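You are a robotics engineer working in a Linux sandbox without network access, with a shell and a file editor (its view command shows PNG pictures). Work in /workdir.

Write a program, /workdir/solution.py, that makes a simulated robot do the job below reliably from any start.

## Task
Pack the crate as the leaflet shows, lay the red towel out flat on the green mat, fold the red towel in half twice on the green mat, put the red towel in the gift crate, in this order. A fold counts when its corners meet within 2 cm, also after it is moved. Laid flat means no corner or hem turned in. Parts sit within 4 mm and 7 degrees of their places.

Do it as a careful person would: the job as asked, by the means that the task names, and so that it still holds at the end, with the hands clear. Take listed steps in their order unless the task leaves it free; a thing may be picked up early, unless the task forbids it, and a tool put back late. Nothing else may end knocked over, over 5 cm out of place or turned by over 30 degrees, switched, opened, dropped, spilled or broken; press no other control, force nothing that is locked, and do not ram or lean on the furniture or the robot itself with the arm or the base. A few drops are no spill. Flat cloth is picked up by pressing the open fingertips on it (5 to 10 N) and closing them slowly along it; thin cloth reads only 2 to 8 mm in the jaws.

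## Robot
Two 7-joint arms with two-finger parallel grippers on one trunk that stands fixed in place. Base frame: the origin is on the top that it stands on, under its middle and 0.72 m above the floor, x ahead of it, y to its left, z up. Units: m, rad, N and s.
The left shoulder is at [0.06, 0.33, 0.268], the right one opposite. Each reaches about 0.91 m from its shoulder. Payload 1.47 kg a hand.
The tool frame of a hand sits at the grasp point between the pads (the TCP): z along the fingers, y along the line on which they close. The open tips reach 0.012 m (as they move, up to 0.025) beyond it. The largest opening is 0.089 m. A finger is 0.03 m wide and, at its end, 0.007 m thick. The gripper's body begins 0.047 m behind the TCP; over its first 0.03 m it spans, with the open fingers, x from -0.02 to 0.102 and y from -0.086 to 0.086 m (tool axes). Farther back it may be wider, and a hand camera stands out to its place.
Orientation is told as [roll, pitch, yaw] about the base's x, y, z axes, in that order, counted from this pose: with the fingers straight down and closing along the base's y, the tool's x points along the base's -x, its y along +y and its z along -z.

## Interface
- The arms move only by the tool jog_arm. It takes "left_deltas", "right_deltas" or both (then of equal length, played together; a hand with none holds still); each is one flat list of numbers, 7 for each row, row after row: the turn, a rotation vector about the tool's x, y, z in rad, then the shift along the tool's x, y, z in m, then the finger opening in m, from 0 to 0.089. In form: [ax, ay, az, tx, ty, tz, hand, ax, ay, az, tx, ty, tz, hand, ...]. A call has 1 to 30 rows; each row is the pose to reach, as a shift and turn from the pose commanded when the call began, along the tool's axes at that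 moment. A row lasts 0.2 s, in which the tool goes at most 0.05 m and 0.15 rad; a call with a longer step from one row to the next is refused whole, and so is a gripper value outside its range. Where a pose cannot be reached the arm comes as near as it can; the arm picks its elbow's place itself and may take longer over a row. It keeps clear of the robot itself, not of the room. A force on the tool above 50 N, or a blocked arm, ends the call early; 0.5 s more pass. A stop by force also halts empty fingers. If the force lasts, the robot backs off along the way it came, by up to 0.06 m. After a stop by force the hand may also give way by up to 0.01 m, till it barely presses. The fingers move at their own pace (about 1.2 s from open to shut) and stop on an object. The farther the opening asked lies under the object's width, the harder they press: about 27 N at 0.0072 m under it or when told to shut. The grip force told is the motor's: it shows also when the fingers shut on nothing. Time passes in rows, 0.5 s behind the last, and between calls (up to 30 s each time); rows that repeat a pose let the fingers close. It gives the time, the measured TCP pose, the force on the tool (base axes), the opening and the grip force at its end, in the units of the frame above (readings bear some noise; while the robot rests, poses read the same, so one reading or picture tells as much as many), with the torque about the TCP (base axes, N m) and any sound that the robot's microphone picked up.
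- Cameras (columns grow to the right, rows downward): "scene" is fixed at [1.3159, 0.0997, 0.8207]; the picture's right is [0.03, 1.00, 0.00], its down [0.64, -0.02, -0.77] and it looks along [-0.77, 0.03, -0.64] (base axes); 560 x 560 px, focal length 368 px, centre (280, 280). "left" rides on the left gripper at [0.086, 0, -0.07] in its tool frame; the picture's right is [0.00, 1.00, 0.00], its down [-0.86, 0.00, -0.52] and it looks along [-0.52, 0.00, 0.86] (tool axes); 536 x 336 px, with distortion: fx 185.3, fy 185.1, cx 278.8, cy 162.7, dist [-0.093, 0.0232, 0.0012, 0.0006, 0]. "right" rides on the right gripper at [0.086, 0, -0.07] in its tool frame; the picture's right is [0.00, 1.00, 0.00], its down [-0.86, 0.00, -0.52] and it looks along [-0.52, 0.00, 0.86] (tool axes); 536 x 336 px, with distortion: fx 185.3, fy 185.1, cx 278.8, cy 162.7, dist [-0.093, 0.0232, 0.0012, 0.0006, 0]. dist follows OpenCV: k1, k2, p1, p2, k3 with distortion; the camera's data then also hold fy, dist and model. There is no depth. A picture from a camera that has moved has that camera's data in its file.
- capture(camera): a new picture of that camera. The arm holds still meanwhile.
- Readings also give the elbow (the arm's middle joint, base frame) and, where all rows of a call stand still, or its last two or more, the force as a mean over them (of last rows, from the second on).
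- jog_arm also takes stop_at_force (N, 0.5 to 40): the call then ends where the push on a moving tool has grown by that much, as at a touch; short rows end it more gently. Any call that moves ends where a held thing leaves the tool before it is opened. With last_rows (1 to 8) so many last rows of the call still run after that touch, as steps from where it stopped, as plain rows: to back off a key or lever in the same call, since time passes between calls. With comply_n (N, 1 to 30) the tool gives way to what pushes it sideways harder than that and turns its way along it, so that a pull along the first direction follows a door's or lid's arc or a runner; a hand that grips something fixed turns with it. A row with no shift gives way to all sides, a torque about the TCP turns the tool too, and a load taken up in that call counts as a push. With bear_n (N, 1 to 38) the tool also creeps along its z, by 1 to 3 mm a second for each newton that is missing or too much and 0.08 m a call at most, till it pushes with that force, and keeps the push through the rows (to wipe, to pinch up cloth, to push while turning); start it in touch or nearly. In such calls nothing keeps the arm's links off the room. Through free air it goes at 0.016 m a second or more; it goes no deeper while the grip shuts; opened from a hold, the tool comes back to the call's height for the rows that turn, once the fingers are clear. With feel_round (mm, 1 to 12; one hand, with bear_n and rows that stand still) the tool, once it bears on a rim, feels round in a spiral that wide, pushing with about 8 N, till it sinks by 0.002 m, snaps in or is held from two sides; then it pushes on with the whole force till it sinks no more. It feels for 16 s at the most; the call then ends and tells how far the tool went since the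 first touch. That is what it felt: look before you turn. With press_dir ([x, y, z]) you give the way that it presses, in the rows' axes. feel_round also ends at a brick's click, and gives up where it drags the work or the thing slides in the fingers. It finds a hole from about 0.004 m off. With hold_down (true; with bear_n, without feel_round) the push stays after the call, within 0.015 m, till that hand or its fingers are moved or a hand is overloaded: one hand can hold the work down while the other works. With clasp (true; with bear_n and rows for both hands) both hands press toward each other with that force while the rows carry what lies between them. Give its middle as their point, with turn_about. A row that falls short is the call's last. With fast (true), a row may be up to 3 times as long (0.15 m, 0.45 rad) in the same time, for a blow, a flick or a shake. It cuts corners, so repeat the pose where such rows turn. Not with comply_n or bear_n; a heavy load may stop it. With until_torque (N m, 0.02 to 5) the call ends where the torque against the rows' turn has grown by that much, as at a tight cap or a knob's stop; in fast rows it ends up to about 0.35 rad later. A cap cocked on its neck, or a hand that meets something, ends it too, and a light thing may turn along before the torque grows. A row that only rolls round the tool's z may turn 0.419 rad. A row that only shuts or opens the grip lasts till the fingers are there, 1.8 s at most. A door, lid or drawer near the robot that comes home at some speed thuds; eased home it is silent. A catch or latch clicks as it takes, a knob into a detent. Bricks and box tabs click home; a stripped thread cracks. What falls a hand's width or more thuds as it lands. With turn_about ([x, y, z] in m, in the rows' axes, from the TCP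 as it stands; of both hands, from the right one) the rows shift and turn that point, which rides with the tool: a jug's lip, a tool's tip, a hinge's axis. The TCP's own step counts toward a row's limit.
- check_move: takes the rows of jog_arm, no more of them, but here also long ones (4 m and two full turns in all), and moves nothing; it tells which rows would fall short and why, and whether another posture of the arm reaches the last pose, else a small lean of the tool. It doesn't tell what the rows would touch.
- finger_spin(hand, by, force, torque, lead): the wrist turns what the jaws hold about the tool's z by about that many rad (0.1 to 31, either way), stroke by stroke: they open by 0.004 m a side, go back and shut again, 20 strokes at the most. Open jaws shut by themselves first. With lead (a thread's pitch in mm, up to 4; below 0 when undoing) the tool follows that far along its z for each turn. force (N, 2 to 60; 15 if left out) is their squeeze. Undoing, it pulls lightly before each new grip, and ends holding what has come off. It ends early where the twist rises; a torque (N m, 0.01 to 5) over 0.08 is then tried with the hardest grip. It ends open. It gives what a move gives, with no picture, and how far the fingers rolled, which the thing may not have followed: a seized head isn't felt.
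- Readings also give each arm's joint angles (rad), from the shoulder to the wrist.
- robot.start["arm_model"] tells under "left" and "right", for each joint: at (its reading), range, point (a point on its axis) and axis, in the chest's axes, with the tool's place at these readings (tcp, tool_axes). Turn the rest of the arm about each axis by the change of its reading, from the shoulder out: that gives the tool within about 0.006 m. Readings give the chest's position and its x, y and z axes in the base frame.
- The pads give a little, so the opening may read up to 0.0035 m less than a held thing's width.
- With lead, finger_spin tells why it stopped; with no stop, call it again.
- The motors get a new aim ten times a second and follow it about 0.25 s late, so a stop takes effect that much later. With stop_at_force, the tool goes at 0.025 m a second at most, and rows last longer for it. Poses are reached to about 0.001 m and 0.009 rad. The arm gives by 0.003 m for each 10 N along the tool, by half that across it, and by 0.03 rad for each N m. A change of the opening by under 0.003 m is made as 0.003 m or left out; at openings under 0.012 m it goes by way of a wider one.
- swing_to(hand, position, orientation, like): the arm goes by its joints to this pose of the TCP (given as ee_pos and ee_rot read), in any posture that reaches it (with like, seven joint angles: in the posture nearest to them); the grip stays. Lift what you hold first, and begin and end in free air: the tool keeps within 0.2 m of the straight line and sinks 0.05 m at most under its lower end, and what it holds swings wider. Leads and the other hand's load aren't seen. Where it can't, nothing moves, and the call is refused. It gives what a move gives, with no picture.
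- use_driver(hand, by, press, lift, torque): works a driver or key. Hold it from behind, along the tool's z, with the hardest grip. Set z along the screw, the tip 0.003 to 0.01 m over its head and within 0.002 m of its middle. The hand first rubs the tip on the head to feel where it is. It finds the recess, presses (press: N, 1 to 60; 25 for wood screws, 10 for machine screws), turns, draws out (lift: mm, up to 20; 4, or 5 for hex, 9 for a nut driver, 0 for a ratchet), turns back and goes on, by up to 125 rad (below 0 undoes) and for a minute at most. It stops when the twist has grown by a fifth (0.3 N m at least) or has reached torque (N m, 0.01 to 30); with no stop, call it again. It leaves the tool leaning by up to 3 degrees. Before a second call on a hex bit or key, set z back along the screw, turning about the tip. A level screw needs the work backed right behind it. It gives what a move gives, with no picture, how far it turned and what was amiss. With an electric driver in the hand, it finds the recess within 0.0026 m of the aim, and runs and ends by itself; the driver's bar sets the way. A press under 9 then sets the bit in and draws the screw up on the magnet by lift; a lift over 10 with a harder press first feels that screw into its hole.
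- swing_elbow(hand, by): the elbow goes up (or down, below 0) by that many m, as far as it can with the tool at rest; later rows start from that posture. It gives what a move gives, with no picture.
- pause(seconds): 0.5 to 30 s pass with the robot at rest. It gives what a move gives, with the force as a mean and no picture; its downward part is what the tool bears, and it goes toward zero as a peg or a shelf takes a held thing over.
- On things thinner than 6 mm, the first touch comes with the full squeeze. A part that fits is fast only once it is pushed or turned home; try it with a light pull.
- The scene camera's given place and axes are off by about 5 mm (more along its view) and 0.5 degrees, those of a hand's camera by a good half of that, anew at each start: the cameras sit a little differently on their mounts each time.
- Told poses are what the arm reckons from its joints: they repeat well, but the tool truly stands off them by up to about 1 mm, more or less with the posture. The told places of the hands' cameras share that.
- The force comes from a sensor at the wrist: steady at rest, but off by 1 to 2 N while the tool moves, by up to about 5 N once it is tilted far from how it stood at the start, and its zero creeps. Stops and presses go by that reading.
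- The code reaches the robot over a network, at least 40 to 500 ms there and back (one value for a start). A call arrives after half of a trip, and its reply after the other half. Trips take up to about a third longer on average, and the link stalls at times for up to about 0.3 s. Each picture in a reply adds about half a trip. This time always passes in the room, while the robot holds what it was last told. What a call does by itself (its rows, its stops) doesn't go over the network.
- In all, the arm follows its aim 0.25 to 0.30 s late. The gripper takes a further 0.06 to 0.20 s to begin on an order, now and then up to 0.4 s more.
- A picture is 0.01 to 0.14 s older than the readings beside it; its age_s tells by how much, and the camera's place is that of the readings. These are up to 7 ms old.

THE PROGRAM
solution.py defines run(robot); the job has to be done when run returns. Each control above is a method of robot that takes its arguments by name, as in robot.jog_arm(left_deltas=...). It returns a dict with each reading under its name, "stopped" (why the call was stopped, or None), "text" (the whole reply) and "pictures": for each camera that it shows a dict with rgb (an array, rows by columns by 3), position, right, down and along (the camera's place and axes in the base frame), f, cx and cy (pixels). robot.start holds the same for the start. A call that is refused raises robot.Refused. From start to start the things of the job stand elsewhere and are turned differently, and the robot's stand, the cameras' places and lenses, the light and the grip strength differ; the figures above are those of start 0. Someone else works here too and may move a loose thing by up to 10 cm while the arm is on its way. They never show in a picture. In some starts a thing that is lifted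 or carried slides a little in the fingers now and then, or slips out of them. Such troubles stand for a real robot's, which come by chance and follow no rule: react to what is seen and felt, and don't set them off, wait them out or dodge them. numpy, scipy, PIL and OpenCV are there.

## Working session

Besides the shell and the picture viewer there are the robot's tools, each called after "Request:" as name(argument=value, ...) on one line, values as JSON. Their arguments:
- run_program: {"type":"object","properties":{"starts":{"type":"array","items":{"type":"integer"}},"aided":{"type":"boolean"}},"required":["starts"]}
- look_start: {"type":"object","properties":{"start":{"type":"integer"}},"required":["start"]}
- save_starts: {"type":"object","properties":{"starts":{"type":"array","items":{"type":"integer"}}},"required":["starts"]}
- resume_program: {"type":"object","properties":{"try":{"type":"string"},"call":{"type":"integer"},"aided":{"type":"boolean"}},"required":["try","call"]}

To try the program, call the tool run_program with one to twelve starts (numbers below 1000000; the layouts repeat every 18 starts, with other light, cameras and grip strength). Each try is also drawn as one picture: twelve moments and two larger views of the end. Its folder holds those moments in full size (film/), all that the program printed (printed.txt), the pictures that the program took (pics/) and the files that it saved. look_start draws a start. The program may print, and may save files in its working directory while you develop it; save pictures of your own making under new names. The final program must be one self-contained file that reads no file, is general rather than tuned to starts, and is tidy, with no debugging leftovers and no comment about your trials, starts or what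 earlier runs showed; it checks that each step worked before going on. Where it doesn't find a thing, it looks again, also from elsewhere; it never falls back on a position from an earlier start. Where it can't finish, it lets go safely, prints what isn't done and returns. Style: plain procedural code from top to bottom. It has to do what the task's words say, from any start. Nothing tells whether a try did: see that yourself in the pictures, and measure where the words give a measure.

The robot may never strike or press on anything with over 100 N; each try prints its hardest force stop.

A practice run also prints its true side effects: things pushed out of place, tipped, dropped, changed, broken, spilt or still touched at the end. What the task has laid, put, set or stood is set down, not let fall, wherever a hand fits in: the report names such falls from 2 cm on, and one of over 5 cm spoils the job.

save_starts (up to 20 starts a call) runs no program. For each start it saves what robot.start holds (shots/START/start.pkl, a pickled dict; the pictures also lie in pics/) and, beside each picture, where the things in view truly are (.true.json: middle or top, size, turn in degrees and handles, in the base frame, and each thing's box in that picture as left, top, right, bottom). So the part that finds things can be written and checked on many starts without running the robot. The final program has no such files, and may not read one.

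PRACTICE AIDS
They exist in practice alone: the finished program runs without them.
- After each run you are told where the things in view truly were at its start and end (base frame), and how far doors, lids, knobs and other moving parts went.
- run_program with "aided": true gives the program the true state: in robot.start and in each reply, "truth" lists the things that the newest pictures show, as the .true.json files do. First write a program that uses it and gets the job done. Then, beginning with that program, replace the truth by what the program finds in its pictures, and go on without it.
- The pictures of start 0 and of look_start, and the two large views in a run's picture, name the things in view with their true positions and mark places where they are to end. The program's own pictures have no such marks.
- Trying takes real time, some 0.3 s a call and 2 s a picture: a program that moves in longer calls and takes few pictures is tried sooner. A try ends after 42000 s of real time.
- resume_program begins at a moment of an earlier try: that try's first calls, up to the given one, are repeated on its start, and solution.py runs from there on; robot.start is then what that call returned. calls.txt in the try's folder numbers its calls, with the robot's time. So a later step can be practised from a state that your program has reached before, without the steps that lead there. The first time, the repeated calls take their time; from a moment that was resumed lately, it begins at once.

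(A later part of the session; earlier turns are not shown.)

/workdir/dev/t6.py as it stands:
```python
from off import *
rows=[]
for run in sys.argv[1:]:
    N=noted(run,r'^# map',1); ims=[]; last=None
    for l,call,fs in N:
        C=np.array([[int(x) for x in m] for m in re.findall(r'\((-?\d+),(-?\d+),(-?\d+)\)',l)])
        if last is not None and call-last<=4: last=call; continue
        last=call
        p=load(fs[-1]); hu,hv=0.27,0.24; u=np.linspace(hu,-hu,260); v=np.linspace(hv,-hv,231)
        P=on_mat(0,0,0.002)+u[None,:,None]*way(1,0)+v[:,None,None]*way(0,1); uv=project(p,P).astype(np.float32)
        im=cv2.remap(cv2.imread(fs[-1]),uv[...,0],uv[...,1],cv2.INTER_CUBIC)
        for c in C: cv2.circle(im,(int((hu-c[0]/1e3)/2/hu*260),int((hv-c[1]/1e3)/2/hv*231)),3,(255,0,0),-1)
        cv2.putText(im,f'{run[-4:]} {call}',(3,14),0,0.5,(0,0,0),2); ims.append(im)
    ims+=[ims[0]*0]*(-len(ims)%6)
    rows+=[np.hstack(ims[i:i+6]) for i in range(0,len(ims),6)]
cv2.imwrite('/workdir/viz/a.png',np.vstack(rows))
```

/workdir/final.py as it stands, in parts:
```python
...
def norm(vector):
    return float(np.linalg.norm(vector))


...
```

Request:
run_program(starts=[2000,2001,2002,2003,2004,2005,2006,2007,2008,2009,2010,2011])

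```text
start 2000: the program ran to its end; ended at 824 s after 404 calls; force stops 0; side effects: none; picture: runs/150_start2000/film.png
truly, at the start (base frame, m): long divider middle [0.544, 0.056, 0.031], turned -135.0 degrees; short divider middle [0.47, 0.067, 0.031], turned -135.0 degrees; short divider middle [0.428, 0.11, 0.031], turned -135.0 degrees; greeting board middle [0.527, 0.166, 0.049], turned 135.0 degrees; tea tin middle [0.655, 0.223, 0.035], turned 138.0 degrees; candle tin middle [0.712, 0.157, 0.031], turned -137.0 degrees; cocoa tin middle [0.63, -0.013, 0.033], turned -48.0 degrees; red towel middle [0.321, 0.337, 0.024], its own corners [[0.337, 0.36, 0.01], [0.214, 0.341, 0.004], [0.396, 0.326, 0.04], [0.473, 0.302, 0.004]], 24% lying open; green mat top [0.29, 0.368, 0.003], turned 135.0 degrees; gift crate top [0.064, 0.686, 0.005], turned 135.0 degrees; gift crate leaflet middle [0.38, -0.133, 0.133], turned 132.0 degrees
truly, at the end (base frame, m): long divider middle [-0.005, 0.619, 0.03], turned -44.0 degrees; short divider middle [-0.001, 0.568, 0.03], turned -134.0 degrees; short divider middle [-0.057, 0.622, 0.03], turned -135.0 degrees; greeting board middle [-0.066, 0.556, 0.065], turned -45.0 degrees; tea tin middle [0.022, 0.534, 0.04], turned -62.0 degrees; candle tin middle [-0.033, 0.589, 0.036], turned 14.0 degrees; cocoa tin middle [-0.09, 0.646, 0.038], turned 117.0 degrees; red towel middle [0.062, 0.694, 0.008], its own corners [[0.175, 0.673, 0.015], [0.175, 0.679, 0.008], [0.173, 0.68, 0.006], [0.174, 0.673, 0.017]], 27% lying open; green mat top [0.29, 0.368, 0.003], turned 135.0 degrees; gift crate top [0.062, 0.688, 0.005], turned 136.0 degrees; gift crate middle [0.031, 0.656, 0.021],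 turned 136.0 degrees; gift crate leaflet middle [0.38, -0.133, 0.133], turned 132.0 degrees

start 2001: the program ran to its end; ended at 1900 s after 930 calls; force stops 0; side effects: none; picture: runs/150_start2001/film.png
truly, at the start (base frame, m): long divider middle [0.544, 0.056, 0.031], turned -135.0 degrees; short divider middle [0.47, 0.067, 0.031], turned -135.0 degrees; short divider middle [0.428, 0.11, 0.031], turned -135.0 degrees; greeting board middle [0.527, 0.166, 0.049], turned 135.0 degrees; tea tin middle [0.704, 0.18, 0.035], turned 71.0 degrees; candle tin middle [0.596, 0.281, 0.031], turned -21.0 degrees; cocoa tin middle [0.632, 0.0, 0.033], turned 160.0 degrees; red towel middle [0.345, 0.393, 0.025], its own corners [[0.369, 0.409, 0.005], [0.255, 0.412, 0.004], [0.386, 0.334, 0.051], [0.486, 0.324, 0.004]], 22% lying open; green mat top [0.29, 0.368, 0.003], turned 135.0 degrees; gift crate top [0.064, 0.686, 0.005], turned 135.0 degrees; gift crate leaflet middle [0.363, -0.118, 0.133], turned 138.0 degrees
truly, at the end (base frame, m): long divider middle [-0.004, 0.619, 0.03], turned -45.0 degrees; short divider middle [0.0, 0.568, 0.03], turned -135.0 degrees; short divider middle [-0.056, 0.623, 0.03], turned -135.0 degrees; greeting board middle [-0.065, 0.557, 0.065], turned -45.0 degrees; tea tin middle [0.025, 0.533, 0.04], turned -141.0 degrees; candle tin middle [-0.032, 0.591, 0.036], turned 119.0 degrees; cocoa tin middle [-0.088, 0.644, 0.038], turned -36.0 degrees; red towel middle [0.061, 0.691, 0.009], its own corners [[0.173, 0.667, 0.015], [0.173, 0.669, 0.006], [0.173, 0.668, 0.009], [0.17, 0.665, 0.01]], 26% lying open; green mat top [0.29, 0.368, 0.003], turned 135.0 degrees; gift crate top [0.063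, 0.688, 0.005], turned 135.0 degrees; gift crate middle [0.032, 0.656, 0.021], turned 135.0 degrees; gift crate leaflet middle [0.367, -0.115, 0.133], turned 138.0 degrees
Once more: the right hand did not get hold of the towel

start 2002: the program ran to its end; ended at 2231 s after 1153 calls; force stops 0; side effects: gc towel is still touched; picture: runs/150_start2002/film.png
truly, at the start (base frame, m): long divider middle [0.544, 0.056, 0.031], turned -135.0 degrees; short divider middle [0.47, 0.067, 0.031], turned -135.0 degrees; short divider middle [0.428, 0.11, 0.031], turned -135.0 degrees; greeting board middle [0.527, 0.166, 0.049], turned 135.0 degrees; tea tin middle [0.633, 0.214, 0.035], turned 68.0 degrees; candle tin middle [0.66, 0.045, 0.031], turned -8.0 degrees; cocoa tin middle [0.594, 0.297, 0.033], turned 142.0 degrees; red towel middle [0.341, 0.31, 0.024], its own corners [[0.371, 0.285, 0.006], [0.25, 0.334, 0.004], [0.396, 0.256, 0.041], [0.481, 0.24, 0.004]], 23% lying open; green mat top [0.29, 0.368, 0.003], turned 135.0 degrees; gift crate top [0.064, 0.686, 0.005], turned 135.0 degrees; gift crate leaflet middle [0.378, -0.112, 0.133], turned 135.0 degrees
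truly, at the end (base frame, m): long divider middle [-0.003, 0.618, 0.03], turned -45.0 degrees; short divider middle [0.0, 0.566, 0.03], turned -135.0 degrees; short divider middle [-0.055, 0.621, 0.03], turned -135.0 degrees; greeting board middle [-0.064, 0.556, 0.065], turned -45.0 degrees; tea tin middle [0.025, 0.533, 0.04], turned -130.0 degrees; candle tin middle [-0.032, 0.589, 0.036], turned 151.0 degrees; cocoa tin middle [-0.089, 0.647, 0.038], turned -79.0 degrees; red towel middle [0.332, 0.339, 0.019], its own corners [[0.274, 0.103, 0.07], [0.454, 0.41, 0.013], [0.311, 0.515, 0.058], [0.442, 0.245, 0.017]], 46% lying open; green mat top [0.29, 0.368, 0.003], turned 135.0 degrees; gift crate top [0.065, 0.686, 0.005], turned 135.0 degrees; gift crate leaflet middle [0.378, -0.112, 0.133], turned 135.0 degrees; gift crate middle [0.033, 0.654, 0.021], turned 135.0 degrees; blue t-shirt middle [0.058, -0.149, 0.035], its own corners (two of the hem, then the upper outer ends) [[0.03, -0.185, 0.003], [0.064, -0.161, 0.001], [0.142, -0.167, 0.001], [-0.028, -0.091, 0.001]], the middle of its top edge [0.086, -0.101, 0.007], 21% lying open
Once more: the towel could not be carried on
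With the towel: the right hand cannot reach the towel
CRASH TimeoutError('practice time is up')

start 2003: the program ran to its end; ended at 897 s after 430 calls; force stops 0; side effects: none; picture: runs/150_start2003/film.png
truly, at the start (base frame, m): long divider middle [0.544, 0.056, 0.031], turned -135.0 degrees; short divider middle [0.47, 0.067, 0.031], turned -135.0 degrees; short divider middle [0.428, 0.11, 0.031], turned -135.0 degrees; greeting board middle [0.527, 0.166, 0.049], turned 135.0 degrees; tea tin middle [0.586, -0.022, 0.035], turned -142.0 degrees; candle tin middle [0.58, 0.261, 0.031], turned -117.0 degrees; cocoa tin middle [0.718, 0.091, 0.033], turned 60.0 degrees; red towel middle [0.299, 0.305, 0.024], its own corners [[0.327, 0.315, 0.004], [0.226, 0.309, 0.004], [0.358, 0.266, 0.037], [0.448, 0.267, 0.004]], 23% lying open; green mat top [0.29, 0.368, 0.003], turned 135.0 degrees; gift crate top [0.064, 0.686, 0.005], turned 135.0 degrees; gift crate leaflet middle [0.391, -0.132, 0.133], turned 136.0 degrees
truly, at the end (base frame, m): long divider middle [-0.004, 0.62, 0.03], turned -45.0 degrees; short divider middle [-0.001, 0.569, 0.03], turned -135.0 degrees; short divider middle [-0.056, 0.624, 0.03], turned -135.0 degrees; greeting board middle [-0.066, 0.557, 0.065], turned -45.0 degrees; tea tin middle [0.024, 0.534, 0.04], turned 26.0 degrees; candle tin middle [-0.032, 0.59, 0.036], turned 10.0 degrees; cocoa tin middle [-0.089, 0.647, 0.038], turned -145.0 degrees; red towel middle [0.064, 0.695, 0.008], its own corners [[0.178, 0.673, 0.01], [0.176, 0.68, 0.008], [0.176, 0.68, 0.006], [0.176, 0.677, 0.011]], 26% lying open; green mat top [0.29, 0.368, 0.003], turned 135.0 degrees; gift crate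 top [0.063, 0.689, 0.005], turned 135.0 degrees; gift crate middle [0.031, 0.657, 0.021], turned 135.0 degrees; gift crate leaflet middle [0.391, -0.132, 0.133], turned 136.0 degrees

start 2004: the program ran to its end; ended at 1898 s after 762 calls; force stops 0; side effects: none; picture: runs/150_start2004/film.png
truly, at the start (base frame, m): long divider middle [0.544, 0.056, 0.031], turned -135.0 degrees; short divider middle [0.47, 0.067, 0.031], turned -135.0 degrees; short divider middle [0.428, 0.11, 0.031], turned -135.0 degrees; greeting board middle [0.527, 0.166, 0.049], turned 135.0 degrees; tea tin middle [0.659, 0.205, 0.035], turned 63.0 degrees; candle tin middle [0.732, 0.087, 0.031], turned -92.0 degrees; cocoa tin middle [0.581, 0.294, 0.033], turned 139.0 degrees; red towel middle [0.275, 0.424, 0.024], its own corners [[0.296, 0.447, 0.008], [0.186, 0.438, 0.004], [0.331, 0.379, 0.041], [0.411, 0.383, 0.004]], 23% lying open; green mat top [0.29, 0.368, 0.003], turned 135.0 degrees; gift crate top [0.064, 0.686, 0.005], turned 135.0 degrees; gift crate leaflet middle [0.354, -0.123, 0.133], turned 142.0 degrees
truly, at the end (base frame, m): long divider middle [-0.005, 0.621, 0.03], turned -44.0 degrees; short divider middle [-0.001, 0.569, 0.03], turned -134.0 degrees; short divider middle [-0.057, 0.623, 0.03], turned -134.0 degrees; greeting board middle [-0.067, 0.556, 0.065], turned -44.0 degrees; tea tin middle [0.024, 0.535, 0.04], turned -150.0 degrees; candle tin middle [-0.032, 0.591, 0.036], turned 55.0 degrees; cocoa tin middle [-0.091, 0.646, 0.038], turned 127.0 degrees; red towel middle [0.062, 0.694, 0.009], its own corners [[0.173, 0.68, 0.006], [0.17, 0.673, 0.022], [0.174, 0.675, 0.021], [0.169, 0.676, 0.008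]], 26% lying open; green mat top [0.29, 0.368, 0.003], turned 135.0 degrees; gift crate top [0.062, 0.689, 0.005], turned 136.0 degrees; gift crate middle [0.031, 0.657, 0.021], turned 136.0 degrees; gift crate leaflet middle [0.354, -0.123, 0.133], turned 142.0 degrees
Once more: stopped in row 5 (left hand): the held thing left the tool; the commanded pose is now the measured one
Once more: stopped in row 7 (left hand): the held thing left the tool; the commanded pose is now the measured one
Once more: the right hand cannot reach the towel

start 2005: the program ran to its end; ended at 1806 s after 899 calls; force stops 0; side effects: none; picture: runs/150_start2005/film.png
truly, at the start (base frame, m): long divider middle [0.65, -0.345, 0.031], turned 180.0 degrees; short divider middle [0.58, -0.285, 0.031], turned -180.0 degrees; short divider middle [0.58, -0.225, 0.031], turned -180.0 degrees; greeting board middle [0.69, -0.255, 0.049], turned 90.0 degrees; tea tin middle [0.806, -0.333, 0.035], turned 111.0 degrees; candle tin middle [0.635, -0.418, 0.031], turned 14.0 degrees; cocoa tin middle [0.758, -0.226, 0.033], turned 87.0 degrees; red towel middle [0.648, 0.08, 0.027], its own corners [[0.683, 0.072, 0.004], [0.615, 0.154, 0.004], [0.63, 0.007, 0.049], [0.678, -0.069, 0.004]], 21% lying open; green mat top [0.665, 0.055, 0.003], turned 90.0 degrees; gift crate top [0.73, 0.44, 0.005], turned 90.0 degrees; square stamp middle [0.26, 0.47, 0.016], turned -78.0 degrees; gift crate leaflet middle [0.432, -0.325, 0.136], turned 89.0 degrees; gift crate middle [0.685, 0.44, 0.021], turned 90.0 degrees; oblong stamp middle [0.26, 0.55, 0.016], turned -20.0 degrees
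truly, at the end (base frame, m): long divider middle [0.635, 0.44, 0.03], turned 91.0 degrees; short divider middle [0.601, 0.401, 0.03], turned -180.0 degrees; short divider middle [0.599, 0.479, 0.03], turned -180.0 degrees; greeting board middle [0.546, 0.439, 0.065], turned 91.0 degrees; tea tin middle [0.593, 0.36, 0.04], turned 165.0 degrees; candle tin middle [0.595, 0.44, 0.036], turned 102.0 degrees; cocoa tin middle [0.591, 0.52, 0.038], turned 118.0 degrees; red towel middle [0.753, 0.428, 0.009], its own corners [[0.825, 0.34, 0.023], [0.825, 0.347, 0.008], [0.825, 0.347, 0.006], [0.825, 0.344, 0.029]], 26% lying open; green mat top [0.665, 0.055, 0.003], turned 90.0 degrees; gift crate top [0.731, 0.442, 0.005], turned 91.0 degrees; gift crate leaflet middle [0.429, -0.328, 0.134], turned 91.0 degrees; round stamp middle [0.26, 0.63, 0.016], turned -90.0 degrees; folded blue t-shirt middle [0.083, 0.553, 0.031], turned -89.0 degrees; oblong stamp middle [0.26, 0.55, 0.016], turned -20.0 degrees; folded blue t-shirt middle [0.094, 0.546, 0.01], turned -91.0 degrees
Once more: stopped in row 11 (left hand): the held thing left the tool; the commanded pose is now the measured one
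Once more: the crate was lost from sight
Once more: the fingers missed the greeting board
Once more: the fingers missed the greeting board
Once more: the greeting board was not found

start 2006: the program ran to its end; ended at 846 s after 447 calls; force stops 0; side effects: none; picture: runs/150_start2006/film.png
truly, at the start (base frame, m): long divider middle [0.544, 0.056, 0.031], turned -135.0 degrees; short divider middle [0.47, 0.067, 0.031], turned -135.0 degrees; short divider middle [0.428, 0.11, 0.031], turned -135.0 degrees; greeting board middle [0.527, 0.166, 0.049], turned 135.0 degrees; tea tin middle [0.624, 0.257, 0.035], turned -10.0 degrees; candle tin middle [0.757, 0.058, 0.031], turned -79.0 degrees; cocoa tin middle [0.55, -0.033, 0.033], turned 14.0 degrees; red towel middle [0.258, 0.347, 0.027], its own corners [[0.285, 0.37, 0.005], [0.183, 0.369, 0.004], [0.299, 0.282, 0.043], [0.373, 0.28, 0.004]], 21% lying open; green mat top [0.29, 0.368, 0.003], turned 135.0 degrees; gift crate top [0.064, 0.686, 0.005], turned 135.0 degrees; gift crate leaflet middle [0.374, -0.138, 0.133], turned 139.0 degrees
truly, at the end (base frame, m): long divider middle [-0.004, 0.619, 0.03], turned -45.0 degrees; short divider middle [-0.001, 0.567, 0.03], turned -135.0 degrees; short divider middle [-0.056, 0.621, 0.03], turned -135.0 degrees; greeting board middle [-0.066, 0.554, 0.065], turned -45.0 degrees; tea tin middle [0.025, 0.533, 0.04], turned 132.0 degrees; candle tin middle [-0.033, 0.589, 0.036], turned 76.0 degrees; cocoa tin middle [-0.088, 0.644, 0.038], turned -175.0 degrees; red towel middle [0.064, 0.692, 0.009], its own corners [[0.177, 0.672, 0.011], [0.174, 0.672, 0.006], [0.174, 0.671, 0.008], [0.174, 0.67, 0.009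]], 27% lying open; green mat top [0.29, 0.368, 0.003], turned 135.0 degrees; gift crate top [0.063, 0.687, 0.005], turned 135.0 degrees; gift crate middle [0.032, 0.655, 0.021], turned 135.0 degrees; gift crate leaflet middle [0.374, -0.138, 0.133], turned 139.0 degrees

start 2007: the program ran to its end; ended at 2174 s after 934 calls; force stops 1, the hardest at 50 N; side effects: gc towel is still touched; picture: runs/150_start2007/film.png
truly, at the start (base frame, m): long divider middle [0.544, 0.056, 0.031], turned -135.0 degrees; short divider middle [0.47, 0.067, 0.031], turned -135.0 degrees; short divider middle [0.428, 0.11, 0.031], turned -135.0 degrees; greeting board middle [0.527, 0.166, 0.049], turned 135.0 degrees; tea tin middle [0.614, 0.022, 0.035], turned -127.0 degrees; candle tin middle [0.75, 0.1, 0.031], turned 111.0 degrees; cocoa tin middle [0.626, 0.264, 0.033], turned -144.0 degrees; red towel middle [0.357, 0.331, 0.022], its own corners [[0.366, 0.36, 0.01], [0.264, 0.35, 0.004], [0.426, 0.299, 0.045], [0.482, 0.302, 0.004]], 24% lying open; green mat top [0.29, 0.368, 0.003], turned 135.0 degrees; gift crate top [0.064, 0.686, 0.005], turned 135.0 degrees; gift crate leaflet middle [0.344, -0.117, 0.133], turned 139.0 degrees
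truly, at the end (base frame, m): long divider middle [-0.005, 0.618, 0.03], turned -45.0 degrees; short divider middle [-0.002, 0.566, 0.03], turned -135.0 degrees; short divider middle [-0.056, 0.621, 0.03], turned -136.0 degrees; greeting board middle [-0.068, 0.554, 0.065], turned -45.0 degrees; tea tin middle [0.024, 0.532, 0.04], turned 40.0 degrees; candle tin middle [-0.033, 0.588, 0.036], turned -95.0 degrees; cocoa tin middle [-0.088, 0.646, 0.038], turned -3.0 degrees; red towel middle [0.19, 0.372, 0.018], its own corners [[0.164, 0.525, 0.04], [0.296, 0.319, 0.009], [0.31, 0.193, 0.004], [0.156, 0.509, 0.034]], 32% lying open; green mat top [0.29, 0.368, 0.003], turned 135.0 degrees; gift crate top [0.064, 0.686, 0.005], turned 135.0 degrees; gift crate middle [0.032, 0.654, 0.021], turned 135.0 degrees; gift crate leaflet middle [0.342, -0.122, 0.133], turned 140.0 degrees; blue t-shirt middle [0.058, -0.149, 0.035], its own corners (two of the hem, then the upper outer ends) [[0.03, -0.185, 0.003], [0.064, -0.161, 0.001], [0.142, -0.167, 0.001], [-0.028, -0.091, 0.001]], the middle of its top edge [0.086, -0.101, 0.007], 21% lying open
Once more: the fingers missed the tea tin
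Once more: the right hand did not get hold of the towel
Once more: the right hand did not get hold of the towel
Once more: the right hand did not get hold of the towel
Once more: the towel could not be carried on
CRASH TimeoutError('practice time is up')

start 2008: the program ran to its end; ended at 1259 s after 664 calls; force stops 0; side effects: none; picture: runs/150_start2008/film.png
truly, at the start (base frame, m): long divider middle [0.544, 0.056, 0.031], turned -135.0 degrees; short divider middle [0.47, 0.067, 0.031], turned -135.0 degrees; short divider middle [0.428, 0.11, 0.031], turned -135.0 degrees; greeting board middle [0.527, 0.166, 0.049], turned 135.0 degrees; tea tin middle [0.698, 0.023, 0.035], turned -17.0 degrees; candle tin middle [0.696, 0.172, 0.031], turned -133.0 degrees; cocoa tin middle [0.628, 0.218, 0.033], turned 141.0 degrees; red towel middle [0.251, 0.411, 0.026], its own corners [[0.287, 0.428, 0.011], [0.181, 0.509, 0.004], [0.306, 0.351, 0.048], [0.359, 0.316, 0.004]], 22% lying open; green mat top [0.29, 0.368, 0.003], turned 135.0 degrees; gift crate top [0.064, 0.686, 0.005], turned 135.0 degrees; gift crate leaflet middle [0.331, -0.102, 0.133], turned 136.0 degrees
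truly, at the end (base frame, m): long divider middle [-0.006, 0.618, 0.03], turned -45.0 degrees; short divider middle [-0.002, 0.566, 0.03], turned -134.0 degrees; short divider middle [-0.058, 0.621, 0.03], turned -134.0 degrees; greeting board middle [-0.068, 0.554, 0.065], turned -45.0 degrees; tea tin middle [0.025, 0.534, 0.04], turned -126.0 degrees; candle tin middle [-0.034, 0.589, 0.036], turned 19.0 degrees; cocoa tin middle [-0.09, 0.644, 0.038], turned -72.0 degrees; red towel middle [0.061, 0.693, 0.009], its own corners [[0.17, 0.674, 0.025], [0.174, 0.68, 0.006], [0.173, 0.678, 0.011], [0.169, 0.674, 0.02]], 26% lying open; green mat top [0.29, 0.368, 0.003], turned 135.0 degrees; gift crate top [0.062, 0.687, 0.005], turned 135.0 degrees; gift crate middle [0.03, 0.654, 0.021], turned 135.0 degrees; gift crate leaflet middle [0.333, -0.107, 0.133], turned 136.0 degrees
Once more: stopped in row 10 (left hand): the held thing left the tool; the commanded pose is now the measured one

start 2009: the program ran to its end; ended at 1313 s after 731 calls; force stops 0; side effects: none; picture: runs/150_start2009/film.png
truly, at the start (base frame, m): long divider middle [0.544, 0.057, 0.031], turned -135.0 degrees; short divider middle [0.47, 0.067, 0.031], turned -135.0 degrees; short divider middle [0.428, 0.11, 0.031], turned -135.0 degrees; greeting board middle [0.527, 0.166, 0.049], turned 135.0 degrees; tea tin middle [0.659, 0.031, 0.035], turned 150.0 degrees; candle tin middle [0.73, 0.131, 0.031], turned -124.0 degrees; cocoa tin middle [0.61, 0.228, 0.033], turned -100.0 degrees; red towel middle [0.32, 0.317, 0.025], its own corners [[0.353, 0.324, 0.004], [0.224, 0.372, 0.004], [0.358, 0.242, 0.044], [0.442, 0.239, 0.004]], 21%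 lying open; green mat top [0.29, 0.368, 0.003], turned 135.0 degrees; gift crate top [0.064, 0.686, 0.005], turned 135.0 degrees; gift crate leaflet middle [0.384, -0.144, 0.133], turned 136.0 degrees
truly, at the end (base frame, m): long divider middle [-0.005, 0.617, 0.03], turned -45.0 degrees; short divider middle [-0.001, 0.566, 0.03], turned -134.0 degrees; short divider middle [-0.056, 0.62, 0.03], turned -135.0 degrees; greeting board middle [-0.066, 0.554, 0.065], turned -45.0 degrees; tea tin middle [0.024, 0.532, 0.04], turned -67.0 degrees; candle tin middle [-0.032, 0.588, 0.036], turned 28.0 degrees; cocoa tin middle [-0.09, 0.643, 0.038], turned 45.0 degrees; red towel middle [0.062, 0.691, 0.009], its own corners [[0.177, 0.672, 0.017], [0.173, 0.676, 0.013], [0.173, 0.676, 0.011], [0.174, 0.674, 0.018]], 27% lying open; green mat top [0.29, 0.368, 0.003], turned 135.0 degrees; gift crate top [0.063, 0.686, 0.005], turned 135.0 degrees; gift crate leaflet middle [0.384, -0.144, 0.133], turned 136.0 degrees; gift crate middle [0.031, 0.654, 0.021], turned 135.0 degrees
Once more: the left hand did not get hold of the towel

start 2010: the program ran to its end; ended at 884 s after 454 calls; force stops 0; side effects: none; picture: runs/150_start2010/film.png
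truly, at the start (base frame, m): long divider middle [0.544, 0.056, 0.031], turned -135.0 degrees; short divider middle [0.47, 0.067, 0.031], turned -135.0 degrees; short divider middle [0.428, 0.11, 0.031], turned -135.0 degrees; greeting board middle [0.527, 0.166, 0.049], turned 135.0 degrees; tea tin middle [0.547, -0.038, 0.035], turned 168.0 degrees; candle tin middle [0.695, 0.024, 0.031], turned 128.0 degrees; cocoa tin middle [0.612, 0.247, 0.033], turned -96.0 degrees; red towel middle [0.29, 0.318, 0.024], its own corners [[0.321, 0.336, 0.004], [0.21, 0.337, 0.004], [0.337, 0.259, 0.027], [0.419, 0.232, 0.004]], 23% lying open; green mat top [0.29, 0.368, 0.003], turned 135.0 degrees; gift crate top [0.064, 0.686, 0.005], turned 135.0 degrees; gift crate leaflet middle [0.379, -0.135, 0.133], turned 139.0 degrees
truly, at the end (base frame, m): long divider middle [-0.003, 0.617, 0.03], turned -45.0 degrees; short divider middle [0.0, 0.565, 0.03], turned -134.0 degrees; short divider middle [-0.055, 0.621, 0.03], turned -135.0 degrees; greeting board middle [-0.066, 0.554, 0.065], turned -44.0 degrees; tea tin middle [0.026, 0.533, 0.04], turned -20.0 degrees; candle tin middle [-0.031, 0.588, 0.036], turned -71.0 degrees; cocoa tin middle [-0.088, 0.644, 0.038], turned 47.0 degrees; red towel middle [0.063, 0.691, 0.008], its own corners [[0.176, 0.669, 0.013], [0.173, 0.674, 0.008], [0.174, 0.674, 0.006], [0.175, 0.671, 0.014]], 28% lying open; green mat top [0.29, 0.368, 0.003], turned 135.0 degrees; gift crate top [0.064, 0.686, 0.005], turned 136.0 degrees; gift crate middle [0.032, 0.654, 0.021], turned 136.0 degrees; gift crate leaflet middle [0.379, -0.135, 0.133], turned 139.0 degrees

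start 2011: the program ran to its end; ended at 1408 s after 709 calls; force stops 0; side effects: none; picture: runs/150_start2011/film.png
truly, at the start (base frame, m): long divider middle [0.544, 0.056, 0.031], turned -135.0 degrees; short divider middle [0.47, 0.067, 0.031], turned -135.0 degrees; short divider middle [0.428, 0.11, 0.031], turned -135.0 degrees; greeting board middle [0.527, 0.166, 0.049], turned 135.0 degrees; tea tin middle [0.661, 0.059, 0.035], turned -73.0 degrees; candle tin middle [0.694, 0.203, 0.031], turned -126.0 degrees; cocoa tin middle [0.61, 0.27, 0.033], turned -108.0 degrees; red towel middle [0.269, 0.386, 0.025], its own corners [[0.279, 0.375, 0.004], [0.181, 0.463, 0.009], [0.311, 0.311, 0.047], [0.346, 0.314, 0.004]], 20% lying open; green mat top [0.29, 0.368, 0.003], turned 135.0 degrees; gift crate top [0.064, 0.686, 0.005], turned 135.0 degrees; gift crate leaflet middle [0.409, -0.148, 0.133], turned 136.0 degrees
truly, at the end (base frame, m): long divider middle [-0.003, 0.621, 0.03], turned -44.0 degrees; short divider middle [0.001, 0.57, 0.03], turned -135.0 degrees; short divider middle [-0.055, 0.624, 0.03], turned -135.0 degrees; greeting board middle [-0.065, 0.559, 0.065], turned -44.0 degrees; tea tin middle [0.025, 0.537, 0.04], turned 86.0 degrees; candle tin middle [-0.032, 0.591, 0.036], turned 20.0 degrees; cocoa tin middle [-0.086, 0.648, 0.038], turned 33.0 degrees; red towel middle [0.063, 0.695, 0.009], its own corners [[0.174, 0.678, 0.006], [0.157, 0.679, 0.028], [0.178, 0.673, 0.017], [0.149, 0.676, 0.008]], 25% lying open; green mat top [0.29, 0.368, 0.003], turned 135.0 degrees; gift crate top [0.064, 0.69, 0.005], turned 136.0 degrees; gift crate leaflet middle [0.409, -0.148, 0.133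], turned 136.0 degrees; gift crate middle [0.033, 0.658, 0.021], turned 136.0 degrees
```

```bash
cd /workdir; cat > dev/t31.py <<'E'
import glob,re,os,sys,numpy as np
def pts(l): return np.array([[int(x) for x in m] for m in re.findall(r'\((-?\d+),(-?\d+),(-?\d+)\)',l)])
for d in sorted(glob.glob('/workdir/runs/%s_start*'%sys.argv[1])):
    out=[]
    for l in open(d+'/log.txt'):
        if l.startswith('# lowest'):
            if not out or out[-1]!='D': out.append('D')
        elif l.startswith('# taut') and out[-1]=='D': out[-1]='D'+l.split()[2][2:4]
        elif l.startswith('# FLAT'): out.append('FLAT')
        elif l.startswith('# gaps'): out.append('g'+str([round(float(x)*1e3) for x in re.findall(r'\d\.\d*',l)]).replace(' ',''))
        elif l.startswith('# smoothed'): out.append('s')
        elif l.startswith('# slide'): out.append('S'+l.split(')')[1].strip().replace('  ',' '))
        elif l.startswith('# edge'): out.append('e')
        elif l.startswith('# END'): out.append(l[2:].strip())
        elif l.startswith('# TROUBLE') and out: out.append('[T:'+l[10:36]+']')
        elif l.startswith('# hem'):
            E=pts(l); out.append('%d'%np.linalg.norm(E[0]-E[1])+('h' if E[0][1]==-220 else '')+('!' if 'True' in l else ''))
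    print(os.path.basename(d).replace('_start',':'),' '.join(out))
E
python dev/t31.py 150; cat dev/t4.py
```

```text
150:2000 D42 391h 396! g[8,5,4,4] FLAT e S[0.002 0.  ] 0.95 END 28 min 05:43
150:2001 D40 332 D41 365 318 [T:the right hand did not get] 377 354 D42 365h 395! g[12,5,1,11] s s D41 367h 389! g[12,12,8,5] s s g[12,5,6,4] FLAT e S[0. 0.] 0.94 END 78 min 06:33
150:2002 D42 377h [T:the towel could not be car] 355 405 D33 389! g[4,10,9,9] FLAT [T:the right hand cannot reac] g[34,10,10,13] s s s s g[30,7,9,8] s s g[30,7,8,8] D46 336 392 391 D40 381 394! g[20,5,6,12] s s D43 377 398 399! g[2,9,14,2] s g[2,7,14,4] s D42 END 85 min 06:40
150:2003 D44 386h 393! g[6,2,6,3] FLAT e S[0.002 0.  ] 0.96 END 31 min 05:45
150:2004 D40 339h 386 394! g[6,16,7,4] s D42 357 [T:the right hand cannot reac] 364 381 389! g[10,6,3,10] FLAT e S[ 0.  -0.002] 0.93 END 66 min 06:21
150:2005 D40 350 395 388! g[36,44,4,6] s s g[8,9,5,5] FLAT e S[ 0.024 -0.01 ] 0.93 S[ 0.004 -0.008] 0.93 END 48 min 06:02
150:2006 D43 349 389! g[27,6,8,3] s g[5,4,9,1] FLAT e S[0.002 0.002] 0.94 END 31 min 05:46
150:2007 D32 367 [T:the right hand did not get] 339 [T:the right hand did not get] D41 378h 368 340 382 389! g[23,12,12,7] s s s g[81,12,24,8] s s s D42 380 [T:the right hand did not get] D [T:the towel could not be car] 310 D32 348 368 357 END 85 min 06:40
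150:2008 D30 305 D34 D43 384h 372 390! g[7,10,8,6] FLAT e S[0.002 0.  ] 0.96 END 53 min 06:08
150:2009 D44 372h 394! 358 D35 [T:the left hand did not get ] D42 366h 397! g[6,6,4,3] FLAT e S[0.002 0.  ] 0.94 END 58 min 06:13
150:2010 D42 369h 395! g[35,34,3,7] s s g[6,3,4,4] FLAT e S[-0.002 -0.002] 0.94 END 29 min 05:44
150:2011 D39 339h 388 394! g[25,5,3,13] s s g[26,4,5,12] s s g[27,4,3,12] D43 380 394 398 392! g[14,6,2,11] s s g[9,7,2,12] FLAT e S[ 0.002 -0.006] 0.94 END 53 min 06:08
from off import *
rows=[]
for run in sys.argv[1:]:
    N=noted(run,r'^# (FLAT|FOLD|edge)',3); ims=[]
    def top(f,c,hu,hv,z,n=300):
        p=load(f); u=np.linspace(hu,-hu,int(n*hu/hv)); v=np.linspace(hv,-hv,n)
        P=on_mat(*c,z)+u[None,:,None]*way(1,0)+v[:,None,None]*way(0,1); uv=project(p,P).astype(np.float32)
        return cv2.remap(cv2.imread(f),uv[...,0],uv[...,1],cv2.INTER_CUBIC)
    g=lambda k:[n for n in N if k in n[0]]
    ims=[top(g('FLAT')[0][2][0],(-0.01,0.035),0.22,0.165,0.002),top(g('FOLD')[0][2][-1],(-0.12,0.015),0.128,0.096,0.005),top(g('edge')[0][2][-1],(-0.12,0.015),0.128,0.096,0.005),top(g('FOLD')[-1][2][-1],(0.39,0.065),0.128,0.096,0.008)]
    rows.append(np.hstack(ims))
cv2.imwrite('/workdir/viz/a.png',np.vstack(rows))
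```

```bash
cd /workdir/dev; python t6.py 150_start2002 150_start2007
```

```text
(no output)
```

View /workdir/viz/a.png

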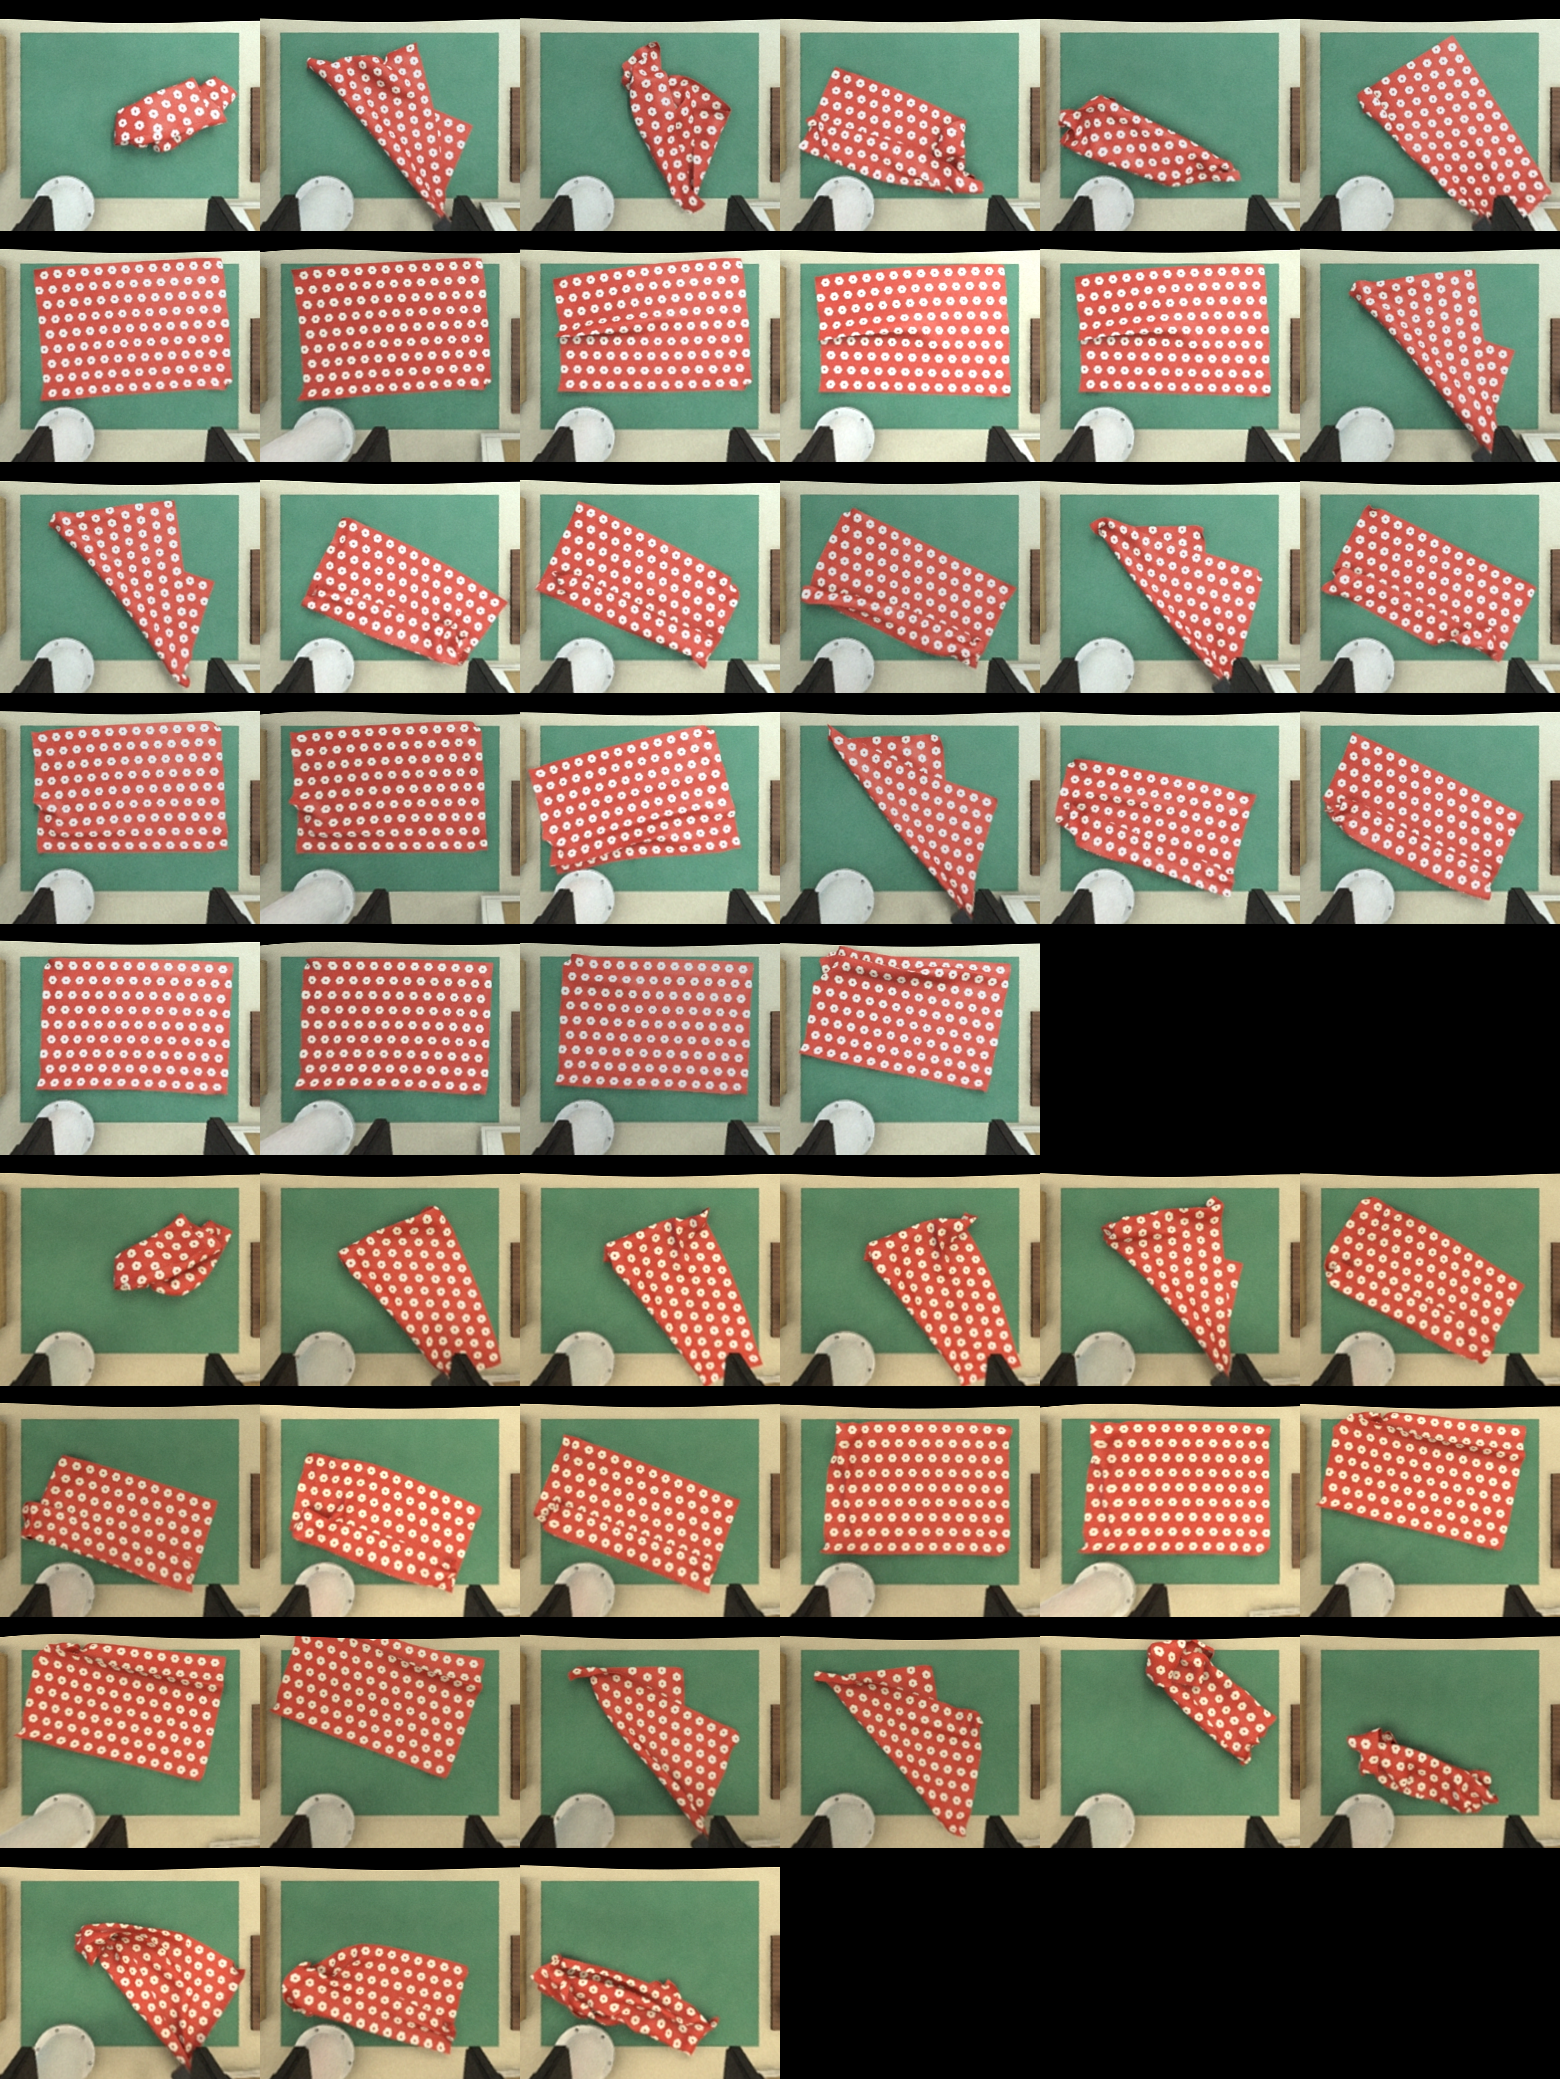

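```bash
cd /workdir/dev; python t4.py 150_start2011 150_start2008 150_start2005 150_start2004 150_start2001
```

```text
(no output)
```

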